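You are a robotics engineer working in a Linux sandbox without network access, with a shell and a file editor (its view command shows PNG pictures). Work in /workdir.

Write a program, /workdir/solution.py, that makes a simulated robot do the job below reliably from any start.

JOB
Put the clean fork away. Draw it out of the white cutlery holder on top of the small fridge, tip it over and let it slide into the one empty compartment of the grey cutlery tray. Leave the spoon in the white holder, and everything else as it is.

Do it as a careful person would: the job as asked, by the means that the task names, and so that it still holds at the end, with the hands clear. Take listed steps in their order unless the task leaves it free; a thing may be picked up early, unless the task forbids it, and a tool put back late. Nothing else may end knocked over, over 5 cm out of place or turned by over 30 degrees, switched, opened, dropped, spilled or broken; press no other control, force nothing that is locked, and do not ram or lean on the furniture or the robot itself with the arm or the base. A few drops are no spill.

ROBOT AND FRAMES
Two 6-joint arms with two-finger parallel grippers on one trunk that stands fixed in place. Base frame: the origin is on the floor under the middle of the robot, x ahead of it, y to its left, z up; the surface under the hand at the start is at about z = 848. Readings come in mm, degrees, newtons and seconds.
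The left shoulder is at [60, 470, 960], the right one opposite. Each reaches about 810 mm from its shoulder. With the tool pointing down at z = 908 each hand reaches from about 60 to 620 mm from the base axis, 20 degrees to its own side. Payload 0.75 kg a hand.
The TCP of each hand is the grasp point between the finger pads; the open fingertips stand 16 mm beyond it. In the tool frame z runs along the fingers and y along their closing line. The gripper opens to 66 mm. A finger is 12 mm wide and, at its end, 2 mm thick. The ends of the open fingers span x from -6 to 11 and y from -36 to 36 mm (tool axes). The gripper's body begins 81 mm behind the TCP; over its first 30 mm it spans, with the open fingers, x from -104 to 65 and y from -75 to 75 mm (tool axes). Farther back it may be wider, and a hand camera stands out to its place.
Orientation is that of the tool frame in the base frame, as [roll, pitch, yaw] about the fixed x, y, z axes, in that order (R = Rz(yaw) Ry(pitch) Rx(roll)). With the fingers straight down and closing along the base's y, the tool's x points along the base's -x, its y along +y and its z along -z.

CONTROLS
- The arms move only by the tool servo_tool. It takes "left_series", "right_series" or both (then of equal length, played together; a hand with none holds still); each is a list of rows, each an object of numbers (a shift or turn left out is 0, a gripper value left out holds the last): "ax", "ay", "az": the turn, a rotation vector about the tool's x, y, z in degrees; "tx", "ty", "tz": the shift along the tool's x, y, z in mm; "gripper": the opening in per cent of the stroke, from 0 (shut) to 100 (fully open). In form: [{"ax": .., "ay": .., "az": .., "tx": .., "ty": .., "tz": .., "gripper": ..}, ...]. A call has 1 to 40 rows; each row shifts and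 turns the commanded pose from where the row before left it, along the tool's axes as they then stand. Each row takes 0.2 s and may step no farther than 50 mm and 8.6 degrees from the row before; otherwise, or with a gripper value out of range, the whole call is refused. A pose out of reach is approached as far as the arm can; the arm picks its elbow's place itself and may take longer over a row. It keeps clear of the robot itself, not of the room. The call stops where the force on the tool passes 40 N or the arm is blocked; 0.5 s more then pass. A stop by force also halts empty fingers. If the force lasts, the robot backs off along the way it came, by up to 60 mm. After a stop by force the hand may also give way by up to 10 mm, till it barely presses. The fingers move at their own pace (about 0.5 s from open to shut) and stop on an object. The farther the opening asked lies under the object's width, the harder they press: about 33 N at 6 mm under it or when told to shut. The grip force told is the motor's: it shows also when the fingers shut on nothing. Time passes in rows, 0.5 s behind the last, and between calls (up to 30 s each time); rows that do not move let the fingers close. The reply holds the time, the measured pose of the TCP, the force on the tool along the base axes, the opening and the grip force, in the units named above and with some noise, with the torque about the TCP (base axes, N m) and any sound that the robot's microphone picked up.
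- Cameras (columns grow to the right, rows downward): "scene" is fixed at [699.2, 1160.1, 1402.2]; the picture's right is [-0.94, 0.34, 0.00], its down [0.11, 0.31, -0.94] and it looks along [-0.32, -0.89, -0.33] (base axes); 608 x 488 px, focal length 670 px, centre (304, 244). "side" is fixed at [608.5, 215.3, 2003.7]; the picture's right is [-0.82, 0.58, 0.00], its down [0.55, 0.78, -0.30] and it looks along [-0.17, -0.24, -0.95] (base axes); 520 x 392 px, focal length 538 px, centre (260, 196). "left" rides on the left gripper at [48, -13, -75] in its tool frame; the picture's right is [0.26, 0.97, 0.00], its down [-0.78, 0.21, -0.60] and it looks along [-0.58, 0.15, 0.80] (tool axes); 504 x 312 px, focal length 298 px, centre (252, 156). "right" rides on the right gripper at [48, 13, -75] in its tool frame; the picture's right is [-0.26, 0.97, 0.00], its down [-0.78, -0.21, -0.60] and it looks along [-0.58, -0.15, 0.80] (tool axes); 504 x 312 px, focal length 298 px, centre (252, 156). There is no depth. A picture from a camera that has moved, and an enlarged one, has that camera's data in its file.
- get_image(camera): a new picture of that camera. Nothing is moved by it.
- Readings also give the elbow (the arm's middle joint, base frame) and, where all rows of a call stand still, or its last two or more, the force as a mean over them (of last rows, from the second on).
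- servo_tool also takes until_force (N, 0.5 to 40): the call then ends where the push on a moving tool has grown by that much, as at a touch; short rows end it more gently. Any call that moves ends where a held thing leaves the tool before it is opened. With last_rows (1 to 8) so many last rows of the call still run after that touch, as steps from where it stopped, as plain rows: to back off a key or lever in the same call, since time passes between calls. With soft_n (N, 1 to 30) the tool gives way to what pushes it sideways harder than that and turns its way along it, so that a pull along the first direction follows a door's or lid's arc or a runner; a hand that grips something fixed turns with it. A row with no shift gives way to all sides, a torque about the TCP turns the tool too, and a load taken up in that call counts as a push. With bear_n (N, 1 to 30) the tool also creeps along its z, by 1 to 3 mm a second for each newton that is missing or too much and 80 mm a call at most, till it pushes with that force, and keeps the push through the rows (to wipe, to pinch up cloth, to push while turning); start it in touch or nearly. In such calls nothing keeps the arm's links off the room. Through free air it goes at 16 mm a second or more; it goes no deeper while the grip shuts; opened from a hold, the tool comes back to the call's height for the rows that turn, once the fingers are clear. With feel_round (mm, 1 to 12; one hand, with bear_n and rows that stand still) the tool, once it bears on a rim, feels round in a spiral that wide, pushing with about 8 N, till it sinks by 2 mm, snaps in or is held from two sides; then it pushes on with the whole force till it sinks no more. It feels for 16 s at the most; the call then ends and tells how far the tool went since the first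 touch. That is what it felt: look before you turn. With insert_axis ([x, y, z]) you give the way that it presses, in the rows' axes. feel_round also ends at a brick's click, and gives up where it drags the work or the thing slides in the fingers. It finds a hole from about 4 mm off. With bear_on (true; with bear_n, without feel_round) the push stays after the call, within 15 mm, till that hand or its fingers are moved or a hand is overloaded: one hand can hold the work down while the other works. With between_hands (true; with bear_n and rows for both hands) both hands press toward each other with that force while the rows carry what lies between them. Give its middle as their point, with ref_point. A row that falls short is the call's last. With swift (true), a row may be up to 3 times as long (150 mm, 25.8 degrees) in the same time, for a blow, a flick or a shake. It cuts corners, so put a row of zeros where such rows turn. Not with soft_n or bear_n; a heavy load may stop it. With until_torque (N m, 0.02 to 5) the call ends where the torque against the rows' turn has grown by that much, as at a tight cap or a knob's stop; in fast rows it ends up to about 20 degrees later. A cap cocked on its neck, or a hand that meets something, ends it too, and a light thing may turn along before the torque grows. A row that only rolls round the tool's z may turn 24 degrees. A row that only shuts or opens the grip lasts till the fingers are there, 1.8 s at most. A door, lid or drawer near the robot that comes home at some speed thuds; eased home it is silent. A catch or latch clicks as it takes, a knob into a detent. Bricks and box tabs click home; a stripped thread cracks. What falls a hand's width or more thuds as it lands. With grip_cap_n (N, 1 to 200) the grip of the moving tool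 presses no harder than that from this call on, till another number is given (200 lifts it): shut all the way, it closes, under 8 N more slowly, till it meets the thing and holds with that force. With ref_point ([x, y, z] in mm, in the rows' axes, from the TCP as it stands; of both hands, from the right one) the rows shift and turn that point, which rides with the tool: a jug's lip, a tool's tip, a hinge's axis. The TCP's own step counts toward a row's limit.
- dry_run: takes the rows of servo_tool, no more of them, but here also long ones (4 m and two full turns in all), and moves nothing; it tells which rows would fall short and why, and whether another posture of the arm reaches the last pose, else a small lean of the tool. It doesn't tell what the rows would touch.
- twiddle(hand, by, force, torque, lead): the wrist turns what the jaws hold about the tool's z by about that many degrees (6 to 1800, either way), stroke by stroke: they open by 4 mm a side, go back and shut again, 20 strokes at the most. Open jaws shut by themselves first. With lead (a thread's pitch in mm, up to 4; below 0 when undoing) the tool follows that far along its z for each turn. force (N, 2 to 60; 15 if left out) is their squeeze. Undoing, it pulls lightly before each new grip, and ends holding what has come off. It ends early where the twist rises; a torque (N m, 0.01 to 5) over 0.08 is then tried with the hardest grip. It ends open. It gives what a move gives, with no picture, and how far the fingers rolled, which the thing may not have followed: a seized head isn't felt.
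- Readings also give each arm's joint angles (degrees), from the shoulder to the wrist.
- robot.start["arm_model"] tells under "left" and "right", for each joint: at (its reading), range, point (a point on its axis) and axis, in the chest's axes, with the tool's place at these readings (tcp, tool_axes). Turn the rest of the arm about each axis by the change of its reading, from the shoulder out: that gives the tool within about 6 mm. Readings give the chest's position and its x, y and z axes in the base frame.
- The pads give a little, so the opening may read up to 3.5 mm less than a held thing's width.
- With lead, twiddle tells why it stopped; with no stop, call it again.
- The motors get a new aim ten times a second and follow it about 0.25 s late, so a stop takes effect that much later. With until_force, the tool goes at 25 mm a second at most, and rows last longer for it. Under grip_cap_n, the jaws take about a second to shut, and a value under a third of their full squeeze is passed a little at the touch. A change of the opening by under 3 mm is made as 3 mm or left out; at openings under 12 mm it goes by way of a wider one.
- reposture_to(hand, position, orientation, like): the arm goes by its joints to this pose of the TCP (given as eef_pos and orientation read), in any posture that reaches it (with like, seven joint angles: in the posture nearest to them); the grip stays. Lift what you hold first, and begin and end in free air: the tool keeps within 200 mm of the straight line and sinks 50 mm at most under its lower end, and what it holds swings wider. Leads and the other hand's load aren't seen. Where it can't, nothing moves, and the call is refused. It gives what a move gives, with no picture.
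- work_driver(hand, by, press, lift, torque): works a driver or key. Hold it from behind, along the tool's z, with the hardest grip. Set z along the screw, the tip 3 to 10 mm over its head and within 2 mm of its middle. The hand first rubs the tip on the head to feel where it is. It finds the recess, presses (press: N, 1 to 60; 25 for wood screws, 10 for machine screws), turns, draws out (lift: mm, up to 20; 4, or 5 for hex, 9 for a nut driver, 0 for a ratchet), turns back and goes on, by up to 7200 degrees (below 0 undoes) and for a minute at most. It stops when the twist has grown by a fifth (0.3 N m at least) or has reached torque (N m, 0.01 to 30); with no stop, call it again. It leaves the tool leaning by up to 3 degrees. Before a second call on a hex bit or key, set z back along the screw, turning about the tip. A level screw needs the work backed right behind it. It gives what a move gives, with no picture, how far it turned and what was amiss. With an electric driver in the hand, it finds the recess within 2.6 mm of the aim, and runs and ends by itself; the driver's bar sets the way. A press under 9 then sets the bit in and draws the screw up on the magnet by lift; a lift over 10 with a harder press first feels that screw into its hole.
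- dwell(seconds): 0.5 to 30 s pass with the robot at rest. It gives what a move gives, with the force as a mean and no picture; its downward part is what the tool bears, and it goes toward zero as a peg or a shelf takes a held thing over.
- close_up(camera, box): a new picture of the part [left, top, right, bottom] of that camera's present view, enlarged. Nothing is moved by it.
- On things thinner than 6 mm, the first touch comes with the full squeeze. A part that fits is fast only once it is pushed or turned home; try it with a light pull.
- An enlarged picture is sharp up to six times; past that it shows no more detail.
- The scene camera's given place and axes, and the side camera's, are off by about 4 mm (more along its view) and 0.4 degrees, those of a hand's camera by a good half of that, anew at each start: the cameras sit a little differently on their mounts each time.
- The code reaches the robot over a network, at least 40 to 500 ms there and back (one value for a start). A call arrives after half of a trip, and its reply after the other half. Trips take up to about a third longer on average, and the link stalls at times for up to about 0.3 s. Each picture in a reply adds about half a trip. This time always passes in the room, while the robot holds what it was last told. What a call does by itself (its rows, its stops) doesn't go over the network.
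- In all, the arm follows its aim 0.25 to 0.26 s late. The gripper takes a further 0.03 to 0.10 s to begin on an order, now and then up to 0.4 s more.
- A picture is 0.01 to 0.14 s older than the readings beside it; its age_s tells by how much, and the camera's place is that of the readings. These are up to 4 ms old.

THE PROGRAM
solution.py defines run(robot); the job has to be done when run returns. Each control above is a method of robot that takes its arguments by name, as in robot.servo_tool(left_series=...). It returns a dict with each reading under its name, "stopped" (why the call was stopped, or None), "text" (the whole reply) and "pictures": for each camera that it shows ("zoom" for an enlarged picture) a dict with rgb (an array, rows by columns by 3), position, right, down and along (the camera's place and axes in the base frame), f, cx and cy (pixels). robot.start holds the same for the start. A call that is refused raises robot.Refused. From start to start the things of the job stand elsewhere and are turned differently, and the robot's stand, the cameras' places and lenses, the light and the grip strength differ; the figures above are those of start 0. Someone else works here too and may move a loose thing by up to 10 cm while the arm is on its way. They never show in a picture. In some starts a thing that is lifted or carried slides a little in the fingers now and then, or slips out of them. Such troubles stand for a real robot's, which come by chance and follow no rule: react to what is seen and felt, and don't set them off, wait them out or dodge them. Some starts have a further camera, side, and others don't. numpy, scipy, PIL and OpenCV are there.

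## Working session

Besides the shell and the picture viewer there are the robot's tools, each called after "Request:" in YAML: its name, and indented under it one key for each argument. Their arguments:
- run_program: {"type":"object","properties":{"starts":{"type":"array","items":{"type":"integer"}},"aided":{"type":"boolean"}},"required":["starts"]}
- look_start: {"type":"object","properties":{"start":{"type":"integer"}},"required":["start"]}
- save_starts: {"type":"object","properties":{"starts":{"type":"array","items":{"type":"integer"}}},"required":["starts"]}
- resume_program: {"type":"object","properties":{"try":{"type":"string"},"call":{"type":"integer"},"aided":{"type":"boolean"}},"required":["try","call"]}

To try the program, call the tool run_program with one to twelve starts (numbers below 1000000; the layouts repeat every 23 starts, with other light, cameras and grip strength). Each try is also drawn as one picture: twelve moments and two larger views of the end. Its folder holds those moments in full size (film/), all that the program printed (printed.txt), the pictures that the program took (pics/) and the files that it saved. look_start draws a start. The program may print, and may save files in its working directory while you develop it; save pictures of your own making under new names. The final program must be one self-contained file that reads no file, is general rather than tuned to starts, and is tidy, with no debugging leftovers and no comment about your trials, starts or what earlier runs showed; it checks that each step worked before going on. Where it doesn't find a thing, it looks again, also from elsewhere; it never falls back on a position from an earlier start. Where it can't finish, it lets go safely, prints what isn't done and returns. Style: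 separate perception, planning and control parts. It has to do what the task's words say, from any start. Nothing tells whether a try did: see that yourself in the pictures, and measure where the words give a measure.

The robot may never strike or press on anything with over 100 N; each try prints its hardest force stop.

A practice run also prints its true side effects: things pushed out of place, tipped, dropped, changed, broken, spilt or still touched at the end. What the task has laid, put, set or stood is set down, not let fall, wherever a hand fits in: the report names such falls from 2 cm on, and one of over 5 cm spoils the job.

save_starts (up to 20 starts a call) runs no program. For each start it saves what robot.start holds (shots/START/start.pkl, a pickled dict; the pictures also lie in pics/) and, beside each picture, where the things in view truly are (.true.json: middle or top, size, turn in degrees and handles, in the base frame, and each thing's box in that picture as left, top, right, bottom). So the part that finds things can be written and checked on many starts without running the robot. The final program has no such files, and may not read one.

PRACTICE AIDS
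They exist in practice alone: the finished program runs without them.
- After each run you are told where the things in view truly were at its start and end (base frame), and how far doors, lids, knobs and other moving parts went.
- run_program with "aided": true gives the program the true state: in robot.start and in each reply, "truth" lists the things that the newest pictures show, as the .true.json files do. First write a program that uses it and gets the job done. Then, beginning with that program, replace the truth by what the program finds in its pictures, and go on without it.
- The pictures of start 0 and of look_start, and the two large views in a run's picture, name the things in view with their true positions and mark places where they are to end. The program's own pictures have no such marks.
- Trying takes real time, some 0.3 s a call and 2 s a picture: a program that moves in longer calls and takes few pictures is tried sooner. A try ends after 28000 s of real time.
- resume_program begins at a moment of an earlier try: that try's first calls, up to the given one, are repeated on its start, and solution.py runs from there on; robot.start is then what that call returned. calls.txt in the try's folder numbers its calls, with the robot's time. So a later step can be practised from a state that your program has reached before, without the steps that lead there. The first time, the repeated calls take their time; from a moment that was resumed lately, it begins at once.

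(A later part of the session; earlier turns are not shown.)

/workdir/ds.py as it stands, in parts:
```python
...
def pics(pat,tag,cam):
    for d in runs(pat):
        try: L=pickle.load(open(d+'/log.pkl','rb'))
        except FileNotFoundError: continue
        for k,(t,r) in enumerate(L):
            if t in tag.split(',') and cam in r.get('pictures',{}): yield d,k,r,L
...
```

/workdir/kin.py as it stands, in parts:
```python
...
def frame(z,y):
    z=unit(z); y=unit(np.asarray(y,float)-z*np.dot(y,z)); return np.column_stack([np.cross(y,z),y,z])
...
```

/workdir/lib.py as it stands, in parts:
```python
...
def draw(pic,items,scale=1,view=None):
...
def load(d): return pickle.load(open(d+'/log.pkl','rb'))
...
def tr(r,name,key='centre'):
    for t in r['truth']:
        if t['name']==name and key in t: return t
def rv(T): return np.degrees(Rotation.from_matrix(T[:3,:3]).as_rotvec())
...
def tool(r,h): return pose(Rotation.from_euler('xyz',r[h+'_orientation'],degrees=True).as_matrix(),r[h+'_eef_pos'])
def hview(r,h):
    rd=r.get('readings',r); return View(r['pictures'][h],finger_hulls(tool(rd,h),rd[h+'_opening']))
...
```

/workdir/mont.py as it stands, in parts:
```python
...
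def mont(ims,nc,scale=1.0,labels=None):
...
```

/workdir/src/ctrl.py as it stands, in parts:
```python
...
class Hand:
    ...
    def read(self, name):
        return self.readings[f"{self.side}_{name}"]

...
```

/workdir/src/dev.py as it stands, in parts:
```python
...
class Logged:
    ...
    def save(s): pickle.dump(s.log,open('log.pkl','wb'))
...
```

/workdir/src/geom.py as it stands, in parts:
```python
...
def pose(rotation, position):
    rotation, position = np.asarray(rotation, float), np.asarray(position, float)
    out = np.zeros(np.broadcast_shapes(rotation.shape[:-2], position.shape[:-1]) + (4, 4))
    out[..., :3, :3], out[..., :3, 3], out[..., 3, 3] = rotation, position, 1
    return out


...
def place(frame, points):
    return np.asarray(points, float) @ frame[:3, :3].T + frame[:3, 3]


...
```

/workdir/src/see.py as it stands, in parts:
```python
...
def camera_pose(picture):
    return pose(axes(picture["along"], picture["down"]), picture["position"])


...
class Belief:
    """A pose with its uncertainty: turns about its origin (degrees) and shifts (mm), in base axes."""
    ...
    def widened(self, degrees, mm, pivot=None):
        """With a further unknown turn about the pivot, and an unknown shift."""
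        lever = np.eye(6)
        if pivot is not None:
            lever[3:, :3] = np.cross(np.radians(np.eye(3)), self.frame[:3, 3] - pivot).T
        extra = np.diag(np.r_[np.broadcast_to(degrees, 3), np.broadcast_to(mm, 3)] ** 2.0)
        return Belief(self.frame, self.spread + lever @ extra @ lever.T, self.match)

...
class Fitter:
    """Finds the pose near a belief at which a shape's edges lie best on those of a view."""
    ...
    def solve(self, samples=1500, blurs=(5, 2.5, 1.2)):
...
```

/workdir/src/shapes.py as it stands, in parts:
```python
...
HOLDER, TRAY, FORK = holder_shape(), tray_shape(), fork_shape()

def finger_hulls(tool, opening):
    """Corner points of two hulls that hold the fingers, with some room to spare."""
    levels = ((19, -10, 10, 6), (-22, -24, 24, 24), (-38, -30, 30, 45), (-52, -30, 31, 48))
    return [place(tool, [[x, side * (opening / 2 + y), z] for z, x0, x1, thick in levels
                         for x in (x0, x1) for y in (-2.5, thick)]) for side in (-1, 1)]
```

```bash
cd /workdir; cat src/dev.py src/a1.py lib.py ds.py fake.py crop.py
```

```text
import pickle, time
class Logged:
    """Development wrapper: records all replies."""
    def __init__(s,robot):
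        s.r=robot; s.start=robot.start; s.Refused=robot.Refused; s.log=[('start',robot.start)]; s.tag=''; s.truth=robot.start.get('truth'); s.last=robot.start
    def __getattr__(s,name):
        def f(**k):
            r=getattr(s.r,name)(**k)
            if 'left_eef_pos' in r:
                s.last=r
                if r.get('stopped'): print('  STOP',s.tag,r['text'].replace('\n',' | ')[:900])
                elif 'sound' in r['text'] or 'heard' in r['text']: print('  SOUND',s.tag,[l for l in r['text'].split('\n') if 'sound' in l or 'heard' in l])
            else: r['readings']={k:v for k,v in s.last.items() if k not in('pictures','truth','text','arm_model')}
            s.log.append((s.tag,r)); s.truth=r.get('truth')
            return r
        return f
    def save(s): pickle.dump(s.log,open('log.pkl','wb'))
def true_thing(robot,name,key='centre'):
    for tag,r in robot.log[::-1]:
        for t in r.get('truth') or []:
            if t['name']==name and key in t: return t
def true_axis(t):
    a,e=np.radians([t['yaw'],min(t['tilt'],180-t['tilt'])]); return np.array([np.cos(a)*np.cos(e),np.sin(a)*np.cos(e),np.sin(e)])
def report(robot,tag=''):
    L=robot.last
    print(f"T{L['time']:.0f} {tag or robot.tag}:",[(t['name'][-6:],[int(v) for v in t['centre']],int(t['yaw']),t['tilt']) for t in (robot.truth or []) if t['name'] in('fork','cutlery holder','tablespoon','cutlery tray') and 'centre' in t],'L',L['left_opening'],L['left_grip_force'],'R',L['right_opening'],L['right_grip_force'])
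STROKE=66
def camera_pose(p): return pose(axes(p['along'],p['down']),p['position'])
def tool_turn(pitch,yaw): return turn([0,0,yaw])@turn([0,-pitch,0])@axes(-UP,EY)
def view_pose(hand,target,rotation,dist):
    ray=place(hand.camera,unit([0,-.19,1])*dist)
    return pose(rotation,np.array(target)-rotation@ray)
def run(robot):
    robot=Logged(robot); rd=dict(robot.start); L,R=Hand(robot,'left',rd),Hand(robot,'right',rd)
    def pic(tag,*cams):
        robot.tag=tag
        for c in cams: robot.get_image(camera=c)
        report(robot)
    try:
        report(robot,'start')
        L.swing(view_pose(L,(580,80,940),tool_turn(25,-35),400)); R.swing(view_pose(R,(580,-200,870),tool_turn(15,15),480))
        pic('survey','left','right','scene')
        g=np.array(true_thing(robot,'cutlery tray','top')['top'])
        tines=lambda:(lambda t:np.array(t['centre'])+true_axis(t)*62)(true_thing(robot,'fork'))
        for it in range(3):
            f=tines()
            G=min((axes((zx,-.95,-.30),(-1,0,-.22)) for zx in(.08,.16,.24,.32)),key=lambda G:L.arm.strain(pose(G,f)))
            T=pose(G,f-G[:,2]*110+[0,0,25])
            if it==0: L.swing(shifted(T,[0,0,30]))
            L.glide(T); pic('L110','left')
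            if np.linalg.norm(tines()-f)>10: continue
            T=pose(G,f-G[:,2]*45); L.nudge(T); L.settle(T,3); pic('L45','left')
            if np.linalg.norm(tines()-f)>10: L.glide(pose(G,f-G[:,2]*130+[0,0,25])); continue
            T=pose(G,f+[1,0,0]); L.nudge(T,step=10); L.settle(T,2); pic('L0','left')
            break
        robot.tag='shut'; L.grip(0); report(robot)
        robot.tag='lift'; L.glide(pose(G,f+[-12,4,70]),step=12); pic('lift1','left')
        G2=axes((G[0,2]+.15,-.93,-.18),(-1,0,-.2))
        L.glide(pose(G2,f+[-25,6,205]),step=15); report(robot,'lift2')
        robot.tag='carry'; T=pose(axes((0,-1,-.05),(-1,0,0)),(480,0,1195)); L.glide(T); L.settle(T,5,2); pic('carry','left')
        robot.tag='Rswing'
        t=true_thing(robot,'fork'); c=np.array(t['centre']); a=unit(L.pose[:3,3]-c); Q=axes((0,1,0),(-1,0,0)); P=c-a*40
        R.swing(pose(Q,P+[-25,-130,0]))
        for tag,d in(('Ra',(-35,-75,-25)),('Rb',(30,-75,-25)),('Rpre',(0,-35,0))):
            T=pose(Q,P+d); R.nudge(T); R.settle(T,4,2); pic(tag,'right')
        t=true_thing(robot,'fork'); c=np.array(t['centre']); a=unit(L.pose[:3,3]-c); P=c-a*40
        T=pose(Q,P); R.nudge(T,step=10); R.settle(T,2); pic('Rin','right','side')
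        robot.tag='Rshut'; R.grip(0); pic('Rshut','right')
        if R.read('opening')<.2: print('MISSED'); return
        robot.tag='Lopen'; L.grip(45); L.nudge(stepped(L.pose,[0,0,-70])); pic('Lback','left','right')
        L.glide(shifted(L.aim,[-60,150,20]))
        g=np.array(true_thing(robot,'cutlery tray','top')['top'])
        Q=min((turn([roll,0,0])@tool_turn(26,0) for roll in(0,6,12,18,24)),key=lambda Q:R.arm.strain(pose(Q,g+[-50,0,20])))
        robot.tag='over'; R.swing(pose(Q,g+[-210,-20,220]),step=25); pic('high','right')
        g=np.array(true_thing(robot,'cutlery tray','top')['top'])
        T=pose(Q,g+[-130,0,130]); R.glide(T); pic('mid','right')
        T=pose(Q,g+[-50,0,80]); R.nudge(T); R.settle(T,2); pic('low','right')
        T=pose(Q,g+[-50,0,24]); R.nudge(T,step=8); R.settle(T,2); pic('down','right','scene')
        robot.tag='open'; R.grip(28); report(robot)
        R.glide(pose(Q,g+[-70,0,130])); R.glide(view_pose(R,g,tool_turn(20,15),320),opening=66); pic('end','right')
    except Halted as e:
        print('HALTED',e); report(robot)
        robot.dwell(seconds=1.5)
        pic('halt','scene','side','left','right')
    finally: robot.save()
import pickle,glob,time
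for _f in('geom','see','shapes'): exec(open(f'/workdir/src/{_f}.py').read())
from mont import mont,save
np.set_printoptions(precision=1,suppress=True,linewidth=170)
def draw(pic,items,scale=1,view=None):
    v=view or View(pic); im=cv2.resize(np.ascontiguousarray(pic['rgb']),None,fx=scale,fy=scale,interpolation=cv2.INTER_CUBIC)
    if view is not None:
        m=cv2.resize(view.free,im.shape[1::-1])<.5; im[m,2]=np.minimum(255,im[m,2].astype(int)+60)
    for (sh,T),col in zip(items,[(0,255,0),(255,0,0),(255,255,0),(0,255,255)]):
        w=sh.shown(place(np.linalg.inv(T),v.eye)[None].astype(np.float32))[0]
        for u in v.project(place(T,sh.points[w>0])):
            if abs(u).max()<3000: cv2.circle(im,tuple(int(round(x*16)) for x in(u+.5)*scale-.5),12,col,-1,cv2.LINE_AA,4)
    return im
def load(d): return pickle.load(open(d+'/log.pkl','rb'))
def P(r): return list(r['pictures'].values())[0]
def tr(r,name,key='centre'):
    for t in r['truth']:
        if t['name']==name and key in t: return t
def rv(T): return np.degrees(Rotation.from_matrix(T[:3,:3]).as_rotvec())
from ds import pics
def tool(r,h): return pose(Rotation.from_euler('xyz',r[h+'_orientation'],degrees=True).as_matrix(),r[h+'_eef_pos'])
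def hview(r,h):
    rd=r.get('readings',r); return View(r['pictures'][h],finger_hulls(tool(rd,h),rd[h+'_opening']))
def fpose(c,a,n): a=unit(a); n=unit(n-a*(a@n)); return pose(np.column_stack([a,np.cross(n,a),n]),c)
def tax(t): a,e=np.radians([t['yaw'],min(t['tilt'],180-t['tilt'])]); return np.array([np.cos(a)*np.cos(e),np.sin(a)*np.cos(e),np.sin(e)])
import pickle,glob,numpy as np,sys
from mont import *
def runs(pat): return sorted(glob.glob(f'runs/{pat}'),key=lambda d:(d[:8],int(d.split('start')[1])))
def pics(pat,tag,cam):
    for d in runs(pat):
        try: L=pickle.load(open(d+'/log.pkl','rb'))
        except FileNotFoundError: continue
        for k,(t,r) in enumerate(L):
            if t in tag.split(',') and cam in r.get('pictures',{}): yield d,k,r,L
if __name__=='__main__':
    ims=[];lab=[]
    for spec in sys.argv[2:]:
        tag,cam=spec.split(':')
        for d,k,r,L in pics(sys.argv[1],tag,cam): ims.append(r['pictures'][cam]['rgb']); lab.append(d.split('start')[1]+' '+L[k][0])
    save('v/a.png',mont(ims,4,1,lab))
# kinematic stand-in for dry-testing motion code
import pickle,json,glob,sys,numpy as np,importlib.util
from scipy.spatial.transform import Rotation
class Fake:
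    class Refused(Exception): pass
    def __init__(s,i,S):
        s.S=S; s.start=pickle.load(open(f'shots/{i}/start.pkl','rb')); s.truth=[t for f in glob.glob(f'shots/{i}/pics/*.true.json') for t in json.load(open(f))['things']]
        s.start['truth']=s.truth; s.rd={k:v for k,v in s.start.items() if k not in('pictures',)}; s.H={h:S.Hand(s,h,s.rd) for h in('left','right')}; s.trace=[]; s.held=None
    def servo_tool(s,**k):
        S=s.S
        for h,H in s.H.items():
            rows=k.get(h+'_series')
            if not rows: continue
            assert len(rows)<=40
            T=H.aim;q=H.joints; qs=[];zs=[]
            for r in rows:
                t=[r['tx'],r['ty'],r['tz']];a=[r['ax'],r['ay'],r['az']]; assert np.linalg.norm(t)<50 and np.linalg.norm(a)<8.6
                T=T@S.pose(S.turn(a),t); q2=H.arm.inverse(T,q); assert q2 is not None,(h,T,q); qs.append(np.r_[q2,np.abs(q2-q).max()]); q=q2; zs.append(T[2,3])
                if 'gripper' in r: s.rd[h+'_opening']=max(2,r['gripper']*.66); s.held=h if r['gripper']==0 and s.held is None else s.held
            H.aim=T; s.rd[h+'_eef_pos']=T[:3,3].tolist(); s.rd[h+'_orientation']=Rotation.from_matrix(T[:3,:3]).as_euler('xyz',degrees=True).tolist(); s.rd[h+'_joint angles']=np.insert(q,2,0).tolist()
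            qs=np.array(qs); s.rd['time']+=.2*len(rows)+.5
            if s.held==h=='left' and s.rd['left_opening']<5:
                for t in s.truth:
                    if t['name']=='fork': t['centre']=S.place(T,[-55,0,28]).tolist()
            print('   ',h,len(rows),np.round(T[:3,3]),'q',np.round(q),'min elbow %.0f q5 %.0f maxstep %.0f minz %.0f'%(qs[:,2].min(),qs[:,4].min(),qs[:,6].max(),min(zs)))
        return dict(s.rd)
    def get_image(s,camera): return {'truth':s.truth,'pictures':{}}
if __name__=='__main__':
    sp=importlib.util.spec_from_file_location('S','solution.py'); S=importlib.util.module_from_spec(sp); sp.loader.exec_module(S); S.report=lambda r,t='':print(t or r.tag); S.Logged.save=lambda s:None
    np.set_printoptions(suppress=True)
    for i in sys.argv[1:]: S.run(Fake(int(i),S))
import pickle,json,glob,numpy as np,cv2
from mont import *
def proj(p,X):
    d=np.array(X,float)-p['position']; z=d@p['along']
    return np.array([p['cx']+p['f']*(d@p['right'])/z,p['cy']+p['f']*(d@p['down'])/z]),z
def things(i):
    th={}
    for f in glob.glob(f'shots/{i}/pics/*.true.json'):
        for t in json.load(open(f))['things']:
            th[t['name']+('_goal' if 'top' in t else '')]=t
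    return th
if __name__=='__main__':
  ims=[];lab=[]
  for i in [5,7,10,11,18,19,20,21,16,22,3,26]:
    s=pickle.load(open(f'shots/{i}/start.pkl','rb'))
    p=s['pictures']['scene']; c=np.array(things(i)['fork']['centre'])+[0,-20,-10]
    uv,z=proj(p,c); r=int(p['f']*120/z)
    im=cv2.getRectSubPix(p['rgb'],(2*r,2*r),tuple(uv))
    ims.append(cv2.resize(im,(450,450),interpolation=cv2.INTER_CUBIC));lab.append(i)
  save('v/a.png',mont(ims,4,1,lab))
```

```bash
cd /workdir; cat mont.py; ls runs; python3 ds.py '009*' survey:left && cp v/a.png v/b.png; python3 ds.py '009*' survey:right
```

```text
import pickle,numpy as np,cv2,sys
def mont(ims,nc,scale=1.0,labels=None):
    h=max(i.shape[0] for i in ims); w=max(i.shape[1] for i in ims)
    nr=(len(ims)+nc-1)//nc
    M=np.zeros((nr*h,nc*w,3),np.uint8)
    for k,i in enumerate(ims):
        i=np.ascontiguousarray(i).copy()
        if labels is not None: cv2.putText(i,str(labels[k]),(5,20),0,0.6,(255,255,0),2)
        M[(k//nc)*h:(k//nc)*h+i.shape[0],(k%nc)*w:(k%nc)*w+i.shape[1]]=i
    if scale!=1: M=cv2.resize(M,None,fx=scale,fy=scale,interpolation=cv2.INTER_AREA)
    return M
def save(p,M): cv2.imwrite(p,M[:,:,::-1])
if __name__=='__main__':
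    for cam in ['scene','side','right','left']:
        for b in range(2):
            ids=list(range(b*12,b*12+12))
            ims=[pickle.load(open(f'shots/{i}/start.pkl','rb'))['pictures'][cam]['rgb'] for i in ids]
            save(f'v/{cam}{b}.png',mont(ims,4,0.8 if cam=='scene' else 0.9,ids))
003_start19
004_start19
005_start19
006_start19
007_start19
008_start19
009_start0
009_start1
009_start10
009_start11
009_start2
009_start3
009_start4
009_start5
009_start6
009_start7
009_start8
009_start9
```

View /workdir/v/b.png

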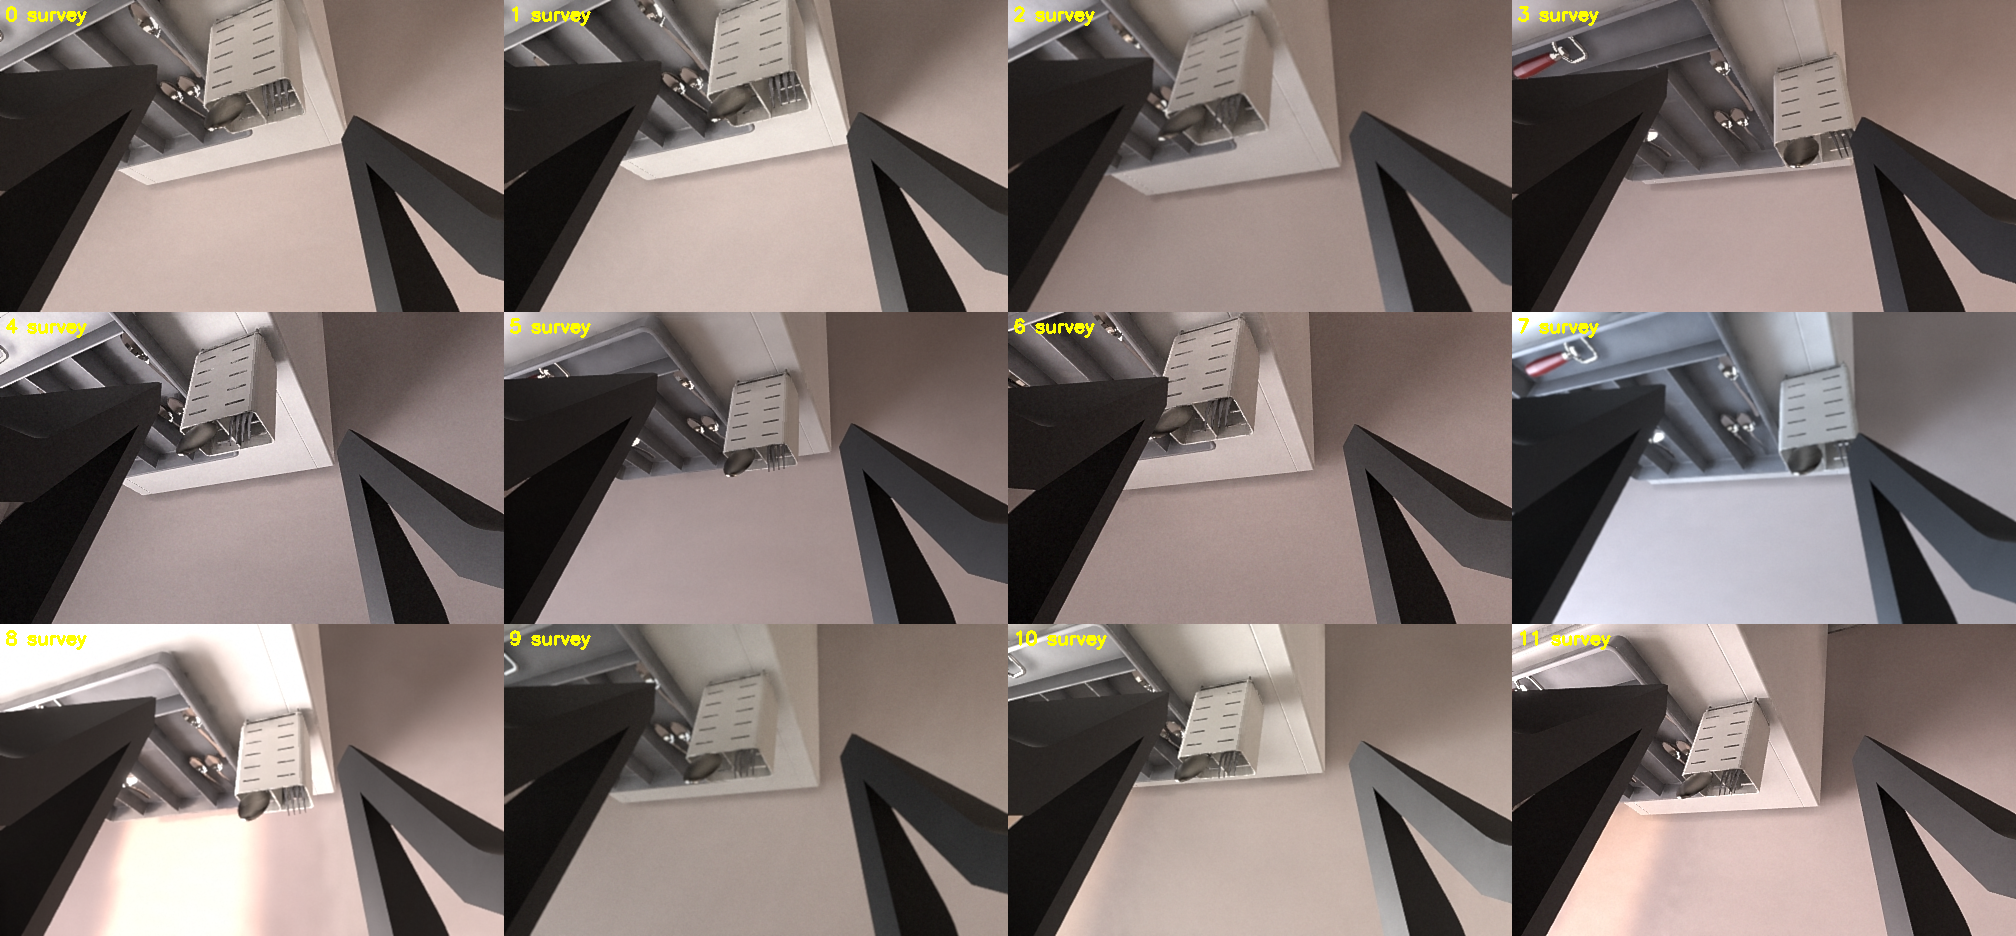

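View /workdir/v/a.png

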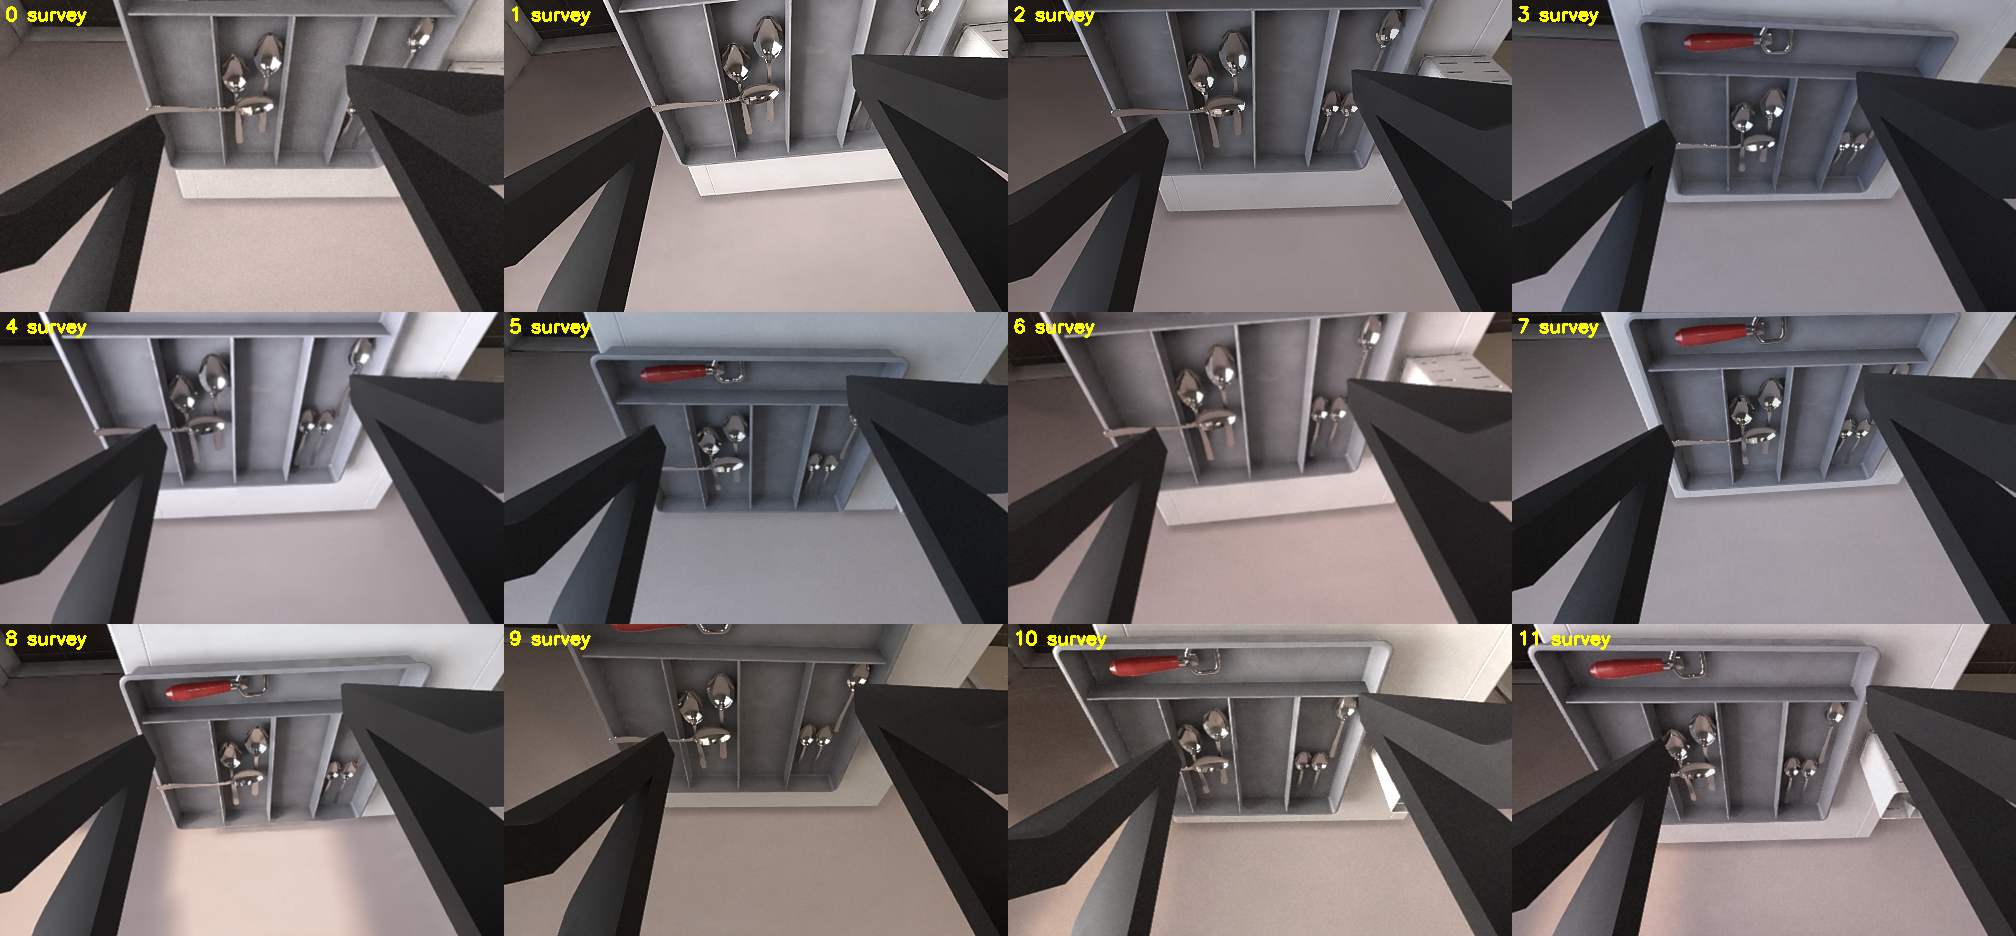

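```bash
cd /workdir; cat > t14.py <<'E'
from lib import *
from scipy.optimize import minimize
# median picture of fingers in normalised camera coords
groups={'L66':('survey,L110,L45,L0','left'),'R66':('survey,Ra,Rb,Rpre,Rin','right'),'R0':('high,mid,low,down,Rshut','right'),'L0':('lift1,carry','left')}
ims=[];keep={}
for g,(tag,cam) in groups.items():
    acc=[]
    for d,k,r,L in pics('009*',tag,cam):
        p=r['pictures'][cam]; s=298/p['f']
        M=np.array([[s,0,252-s*p['cx']],[0,s,156-s*p['cy']]])
        im=cv2.warpAffine(p['rgb'],M,(504,312),borderMode=cv2.BORDER_REPLICATE).astype(np.float32).mean(2); acc.append(im)
        rd=r['readings']; C=np.linalg.inv(tool(rd,cam))@camera_pose(p)
    m=np.percentile(acc,60,axis=0); keep[g]=(m,C)
    im=np.repeat(np.clip(m*1.5,0,255).astype(np.uint8)[...,None],3,2).copy()
    im=cv2.resize(im,None,fx=2,fy=2)
    op=66 if '66' in g else 2
    for pts in finger_hulls(np.eye(4),op):
        l=(pts-C[:3,3])@C[:3,:3]; uv=(np.array([252,156])+298*l[:,:2]/l[:,2:])*2
        cv2.polylines(im,[cv2.convexHull(uv.astype(np.int32))],True,(0,255,0),1)
    ims.append(im); print(g,C[:3,3])
pickle.dump(keep,open('v/fingers.pkl','wb'))
save('v/a.png',mont(ims,2))
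E
python3 t14.py
```

```text
L66 [ 47.2 -13.2 -75.4]
R66 [ 47.9  12.9 -74.8]
R0 [ 48.   13.  -75.1]
L0 [ 47.4 -13.  -75.7]
```

View /workdir/v/a.png

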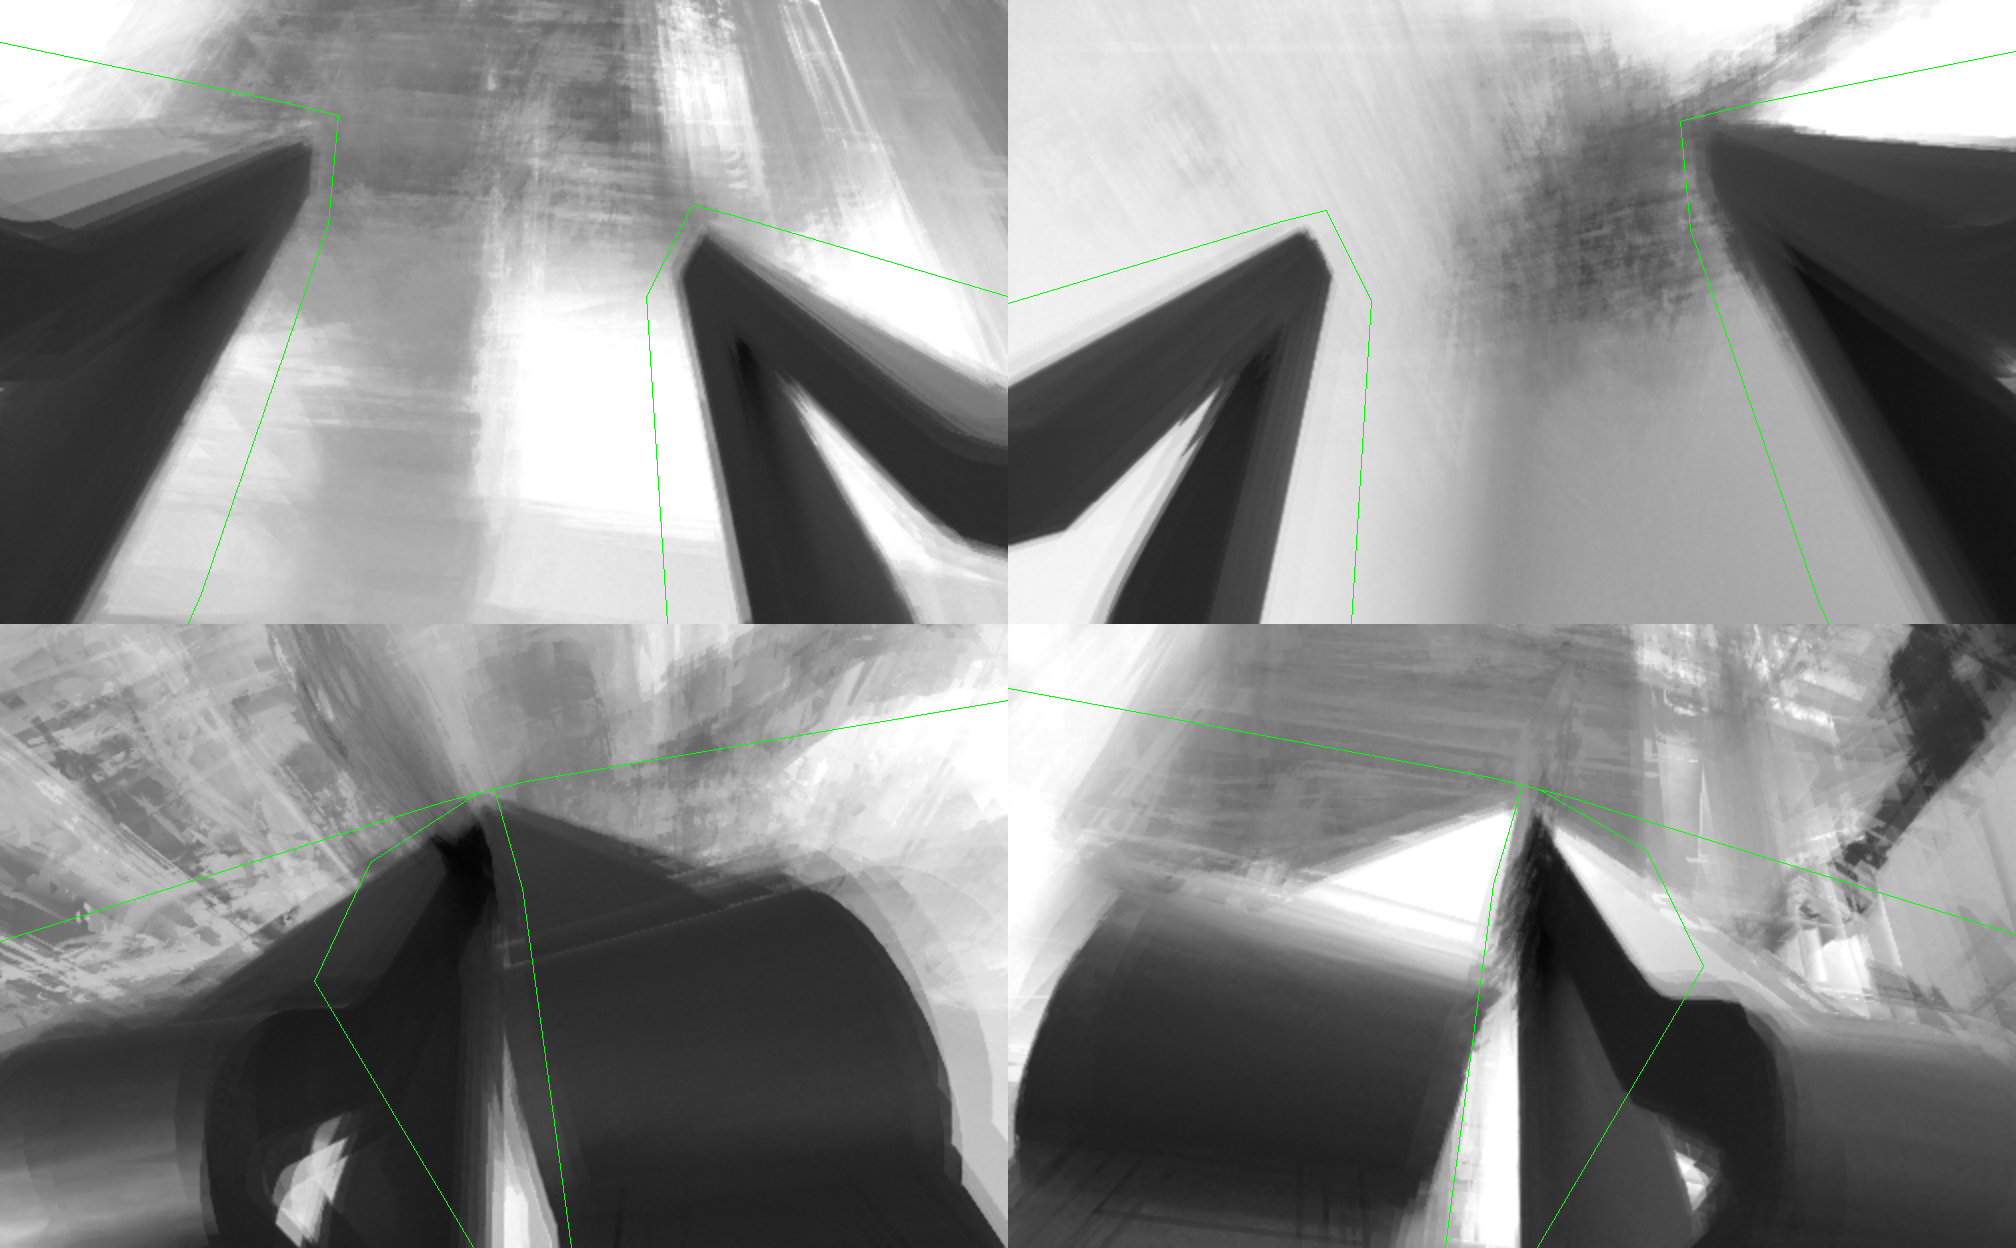

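```bash
cd /workdir; cat > t15.py <<'E'
from lib import *
keep=pickle.load(open('v/fingers.pkl','rb'))
def poly(pts):
    m=np.zeros((624,1008),np.uint8)
    for p in pts: cv2.fillPoly(m,[np.array(p,np.int32)],1)
    return m
tgt={66:poly([[(0,387),(298,230),(324,272),(252,624),(0,624)],[(700,122),(1008,148),(1008,624),(930,624),(705,185)]]),
 2:poly([[(0,410),(195,385),(440,215),(485,177),(690,242),(800,232),(880,265),(960,350),(1008,440),(1008,624),(0,624)]])}
tgt={k:cv2.dilate(v,cv2.getStructuringElement(cv2.MORPH_ELLIPSE,(25,25))) for k,v in tgt.items()}
C=keep['R66'][1]
def hulls(p,op):
    lv=p.reshape(-1,5); out=[]
    for side in(-1,1):
        for a,b in zip(lv,lv[1:]): out.append(np.array([[x,side*(op/2+y),z] for z,x0,x1,y0,y1 in(a,b) for x in(x0,x1) for y in(y0,y1)]))
    return out
def mask(p,op,C=C):
    m=np.zeros((624,1008),np.uint8)
    for pts in hulls(p,op):
        l=(pts-C[:3,3])@C[:3,:3]; uv=(np.array([252,156])+298*l[:,:2]/np.maximum(l[:,2:],1))*2
        cv2.fillConvexPoly(m,cv2.convexHull(uv.astype(np.int32)),1)
    return m
def cost(p): return sum(3*np.count_nonzero(t>(m:=mask(p,op)))+np.count_nonzero(m>t) for op,t in tgt.items())
p=np.array([[19,-8,8,-2,4],[-22,-17,17,0,20],[-34,-22,22,0,40],[-52,-22,22,0,45]],float).ravel()
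rg=np.random.default_rng(0); c=cost(p)
for it in range(15000):
    q=p.copy(); 
    for i in rg.integers(0,len(p),rg.integers(1,4)): q[i]+=rg.choice([-2,-1,1,2])
    k=cost(q)
    if k<c: p,c=q,k
print(c,p.reshape(-1,5).astype(int).tolist())
ims=[]
for g,(m,Cg) in keep.items():
    im=cv2.resize(np.repeat(np.clip(m*1.5,0,255).astype(np.uint8)[...,None],3,2),None,fx=2,fy=2)
    cs,_=cv2.findContours(mask(p,66 if '66' in g else 2,Cg),cv2.RETR_LIST,cv2.CHAIN_APPROX_NONE); cv2.drawContours(im,cs,-1,(0,255,0),2); ims.append(im)
save('v/a.png',mont(ims,2,.5))
E
python3 t15.py
```

```text
15697 [[20, -3, 10, 0, 3], [-23, -16, 18, 3, 18], [-43, -20, 26, 4, 28], [-64, -10, 24, 0, 29]]
```

View /workdir/v/a.png

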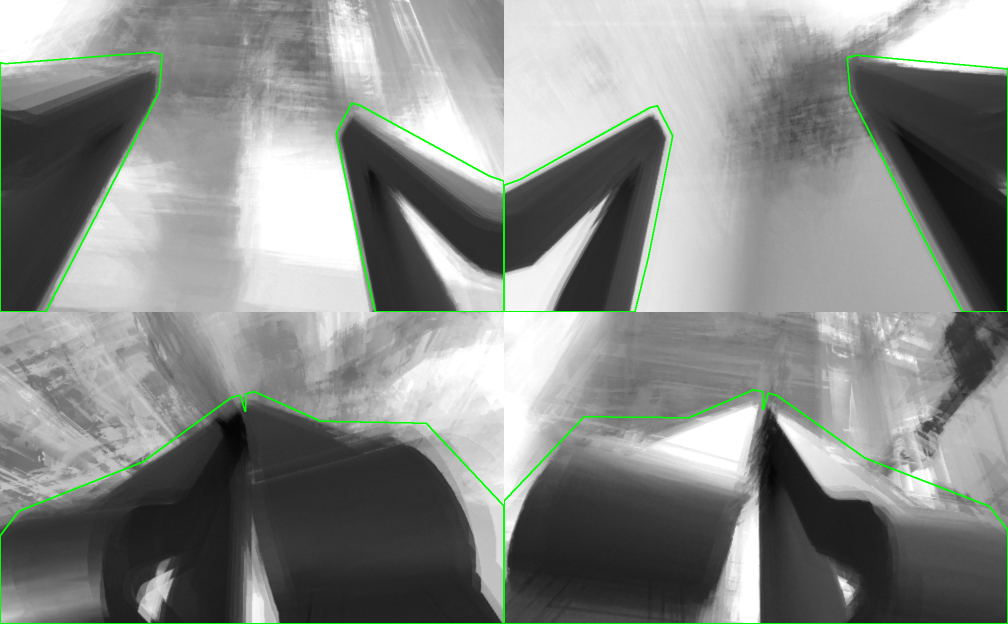

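```bash
cd /workdir; python3 - <<'E'
s=open('src/shapes.py').read()
i=s.index('def finger_hulls')
s=s[:i]+'''def finger_hulls(tool, opening):
    """Corner points of convex pieces that cover the fingers."""
    levels = (20, -3, 10, 0, 3), (-23, -16, 18, 3, 18), (-43, -20, 26, 4, 28), (-64, -10, 24, 0, 29)
    return [place(tool, [[x, side * (opening / 2 + y), z] for z, x0, x1, y0, y1 in piece
                         for x in (x0, x1) for y in (y0, y1)])
            for side in (-1, 1) for piece in zip(levels, levels[1:])]
'''
open('src/shapes.py','w').write(s)
E
cat > t16.py <<'E'
from lib import *
import sys
ims=[];lab=[]
name,cam,SH,c0={'h':('cutlery holder','left',HOLDER,(580,80,850)),'t':('cutlery tray','right',TRAY,(580,-200,850))}[sys.argv[1]]
for d,k,r,L in pics('009*','survey',cam):
    v=hview(r,cam); t=tr(r,name); t0=time.time()
    b=Belief(pose(np.eye(3),c0),[1,1,8,70,70,2]).widened(2.5,6,v.eye-60*v.camera[:3,2])
    f=Fitter(v,SH,b).solve(samples=8000,blurs=(9,5,2.5,1.2))
    print(d[-7:],'match %.2f'%f.match,f.frame[:3,3]-[*t['centre'][:2],850],rv(f.frame),np.sqrt(np.diag(f.spread)),'%.1fs'%(time.time()-t0))
    ims.append(draw(r['pictures'][cam],[(SH,f.frame)],1,v)); lab.append(d[-2:])
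save('v/%s.png'%sys.argv[1],mont(ims,4,1,lab))
E
OMP_NUM_THREADS=1 python3 t16.py h & OMP_NUM_THREADS=1 python3 t16.py t > v/t.txt; wait; cat v/t.txt
```

```text
_start0 match 0.42 [-11.7  -2.7 -12.9] [-2.5  3.6  3.8] [1.1 1.  1.9 2.8 2.4 3.3] 0.5s
_start1 match 0.44 [-11.8   0.9 -13. ] [-1.6  3.3  2.9] [1.  1.  1.8 2.7 2.3 3.2] 0.4s
_start2 match 0.41 [8.5 3.8 1.6] [-1.1 -0.2  3.3] [1.  0.9 1.9 2.6 2.9 3.1] 0.4s
_start3 match 0.35 [  8.2 -10.   -1.3] [-2.2  0.3  0.8] [1.5 1.2 2.8 5.2 2.6 4.5] 0.4s
_start4 match 0.46 [  6.3  12.3 -15.5] [0.2 2.1 3.2] [1.1 1.  2.1 3.  2.9 3.5] 0.4s
_start5 match 0.38 [ -9.6   5.8 -23.6] [0.1 3.7 1.9] [1.3 1.3 3.1 5.3 3.5 5.3] 0.5s
_start6 match 0.45 [ -8.8 -10.1 -10. ] [-0.4  1.4 -2.1] [1.1 0.9 2.  2.5 3.1 3.4] 0.4s
_start7 match 0.38 [ 7.1 -1.8 -8. ] [-2.1  1.1  0.5] [1.4 1.2 2.9 5.1 2.6 4.8] 0.4s
_start8 match 0.37 [  3.9 -14.1  10.5] [-1.7 -1.2  0. ] [1.2 1.3 3.  5.4 3.  4.4] 0.4s
_start9 match 0.36 [ -0.6  -3.8 -11.5] [ 1.1  0.9 -1.7] [1.3 1.2 2.7 4.1 3.6 4.3] 0.4s
start10 match 0.32 [-16.3  -3.3  -2.2] [-0.9 -0.7 -3.2] [1.3 1.2 2.9 4.3 4.1 4.3] 0.4s
start11 match 0.39 [18.5 -4.6  3.3] [ 0.8 -1.6  0.6] [1.2 1.2 3.  5.  4.3 4.4] 0.4s
_start0 match 0.50 [-4.1 15.   6.9] [ 1.7 -0.5 -0.3] [1.1 0.7 0.6 2.1 1.1 2.6] 0.7s
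_start1 match 0.48 [-18.   12.4  -1.3] [-0.1  1.1  5.3] [1.1 0.8 0.7 2.8 1.1 2.7] 0.5s
_start2 match 0.53 [ 9.6  6.5 13.8] [ 0.3 -2.4 -0.1] [1.  0.7 0.6 1.9 0.9 2.3] 0.5s
_start3 match 0.44 [ 10.  -23.4   6.6] [-0.1 -0.7 -4.2] [1.  0.7 0.6 2.5 1.2 2.8] 0.6s
_start4 match 0.48 [ 2.4 -7.   4.1] [-1.3 -0.7 -1.1] [1.1 0.7 0.6 2.1 1.  2.5] 0.6s
_start5 match 0.47 [-5.6 13.3  2.8] [ 2.3  0.1 -0.4] [1.  0.7 0.7 2.8 1.2 2.8] 0.5s
_start6 match 0.46 [ 9.8 -4.8  8.8] [-2.  -1.6  2.4] [1.1 0.8 0.6 2.  1.  2.5] 0.5s
_start7 match 0.47 [-17.8 -21.  -14. ] [-1.5  2.8 -0.6] [1.  0.6 0.6 2.3 1.2 2.7] 0.6s
_start8 match 0.43 [-1.6  4.7  8.3] [-0.4 -0.6  1.2] [1.  0.7 0.7 2.9 1.3 2.9] 0.5s
_start9 match 0.49 [-16.5  -4.7 -11.5] [ 1.3  2.1 -2.1] [1.1 0.7 0.6 2.3 1.  2.7] 0.5s
start10 match 0.47 [-2.4 21.8 -0.1] [1.6 0.2 0.8] [1.  0.7 0.6 2.2 1.1 2.4] 0.5s
start11 match 0.49 [ 0.1  1.3 11.7] [-0.4 -1.4 -1.1] [1.  0.7 0.6 2.2 1.2 2.4] 0.5s
```

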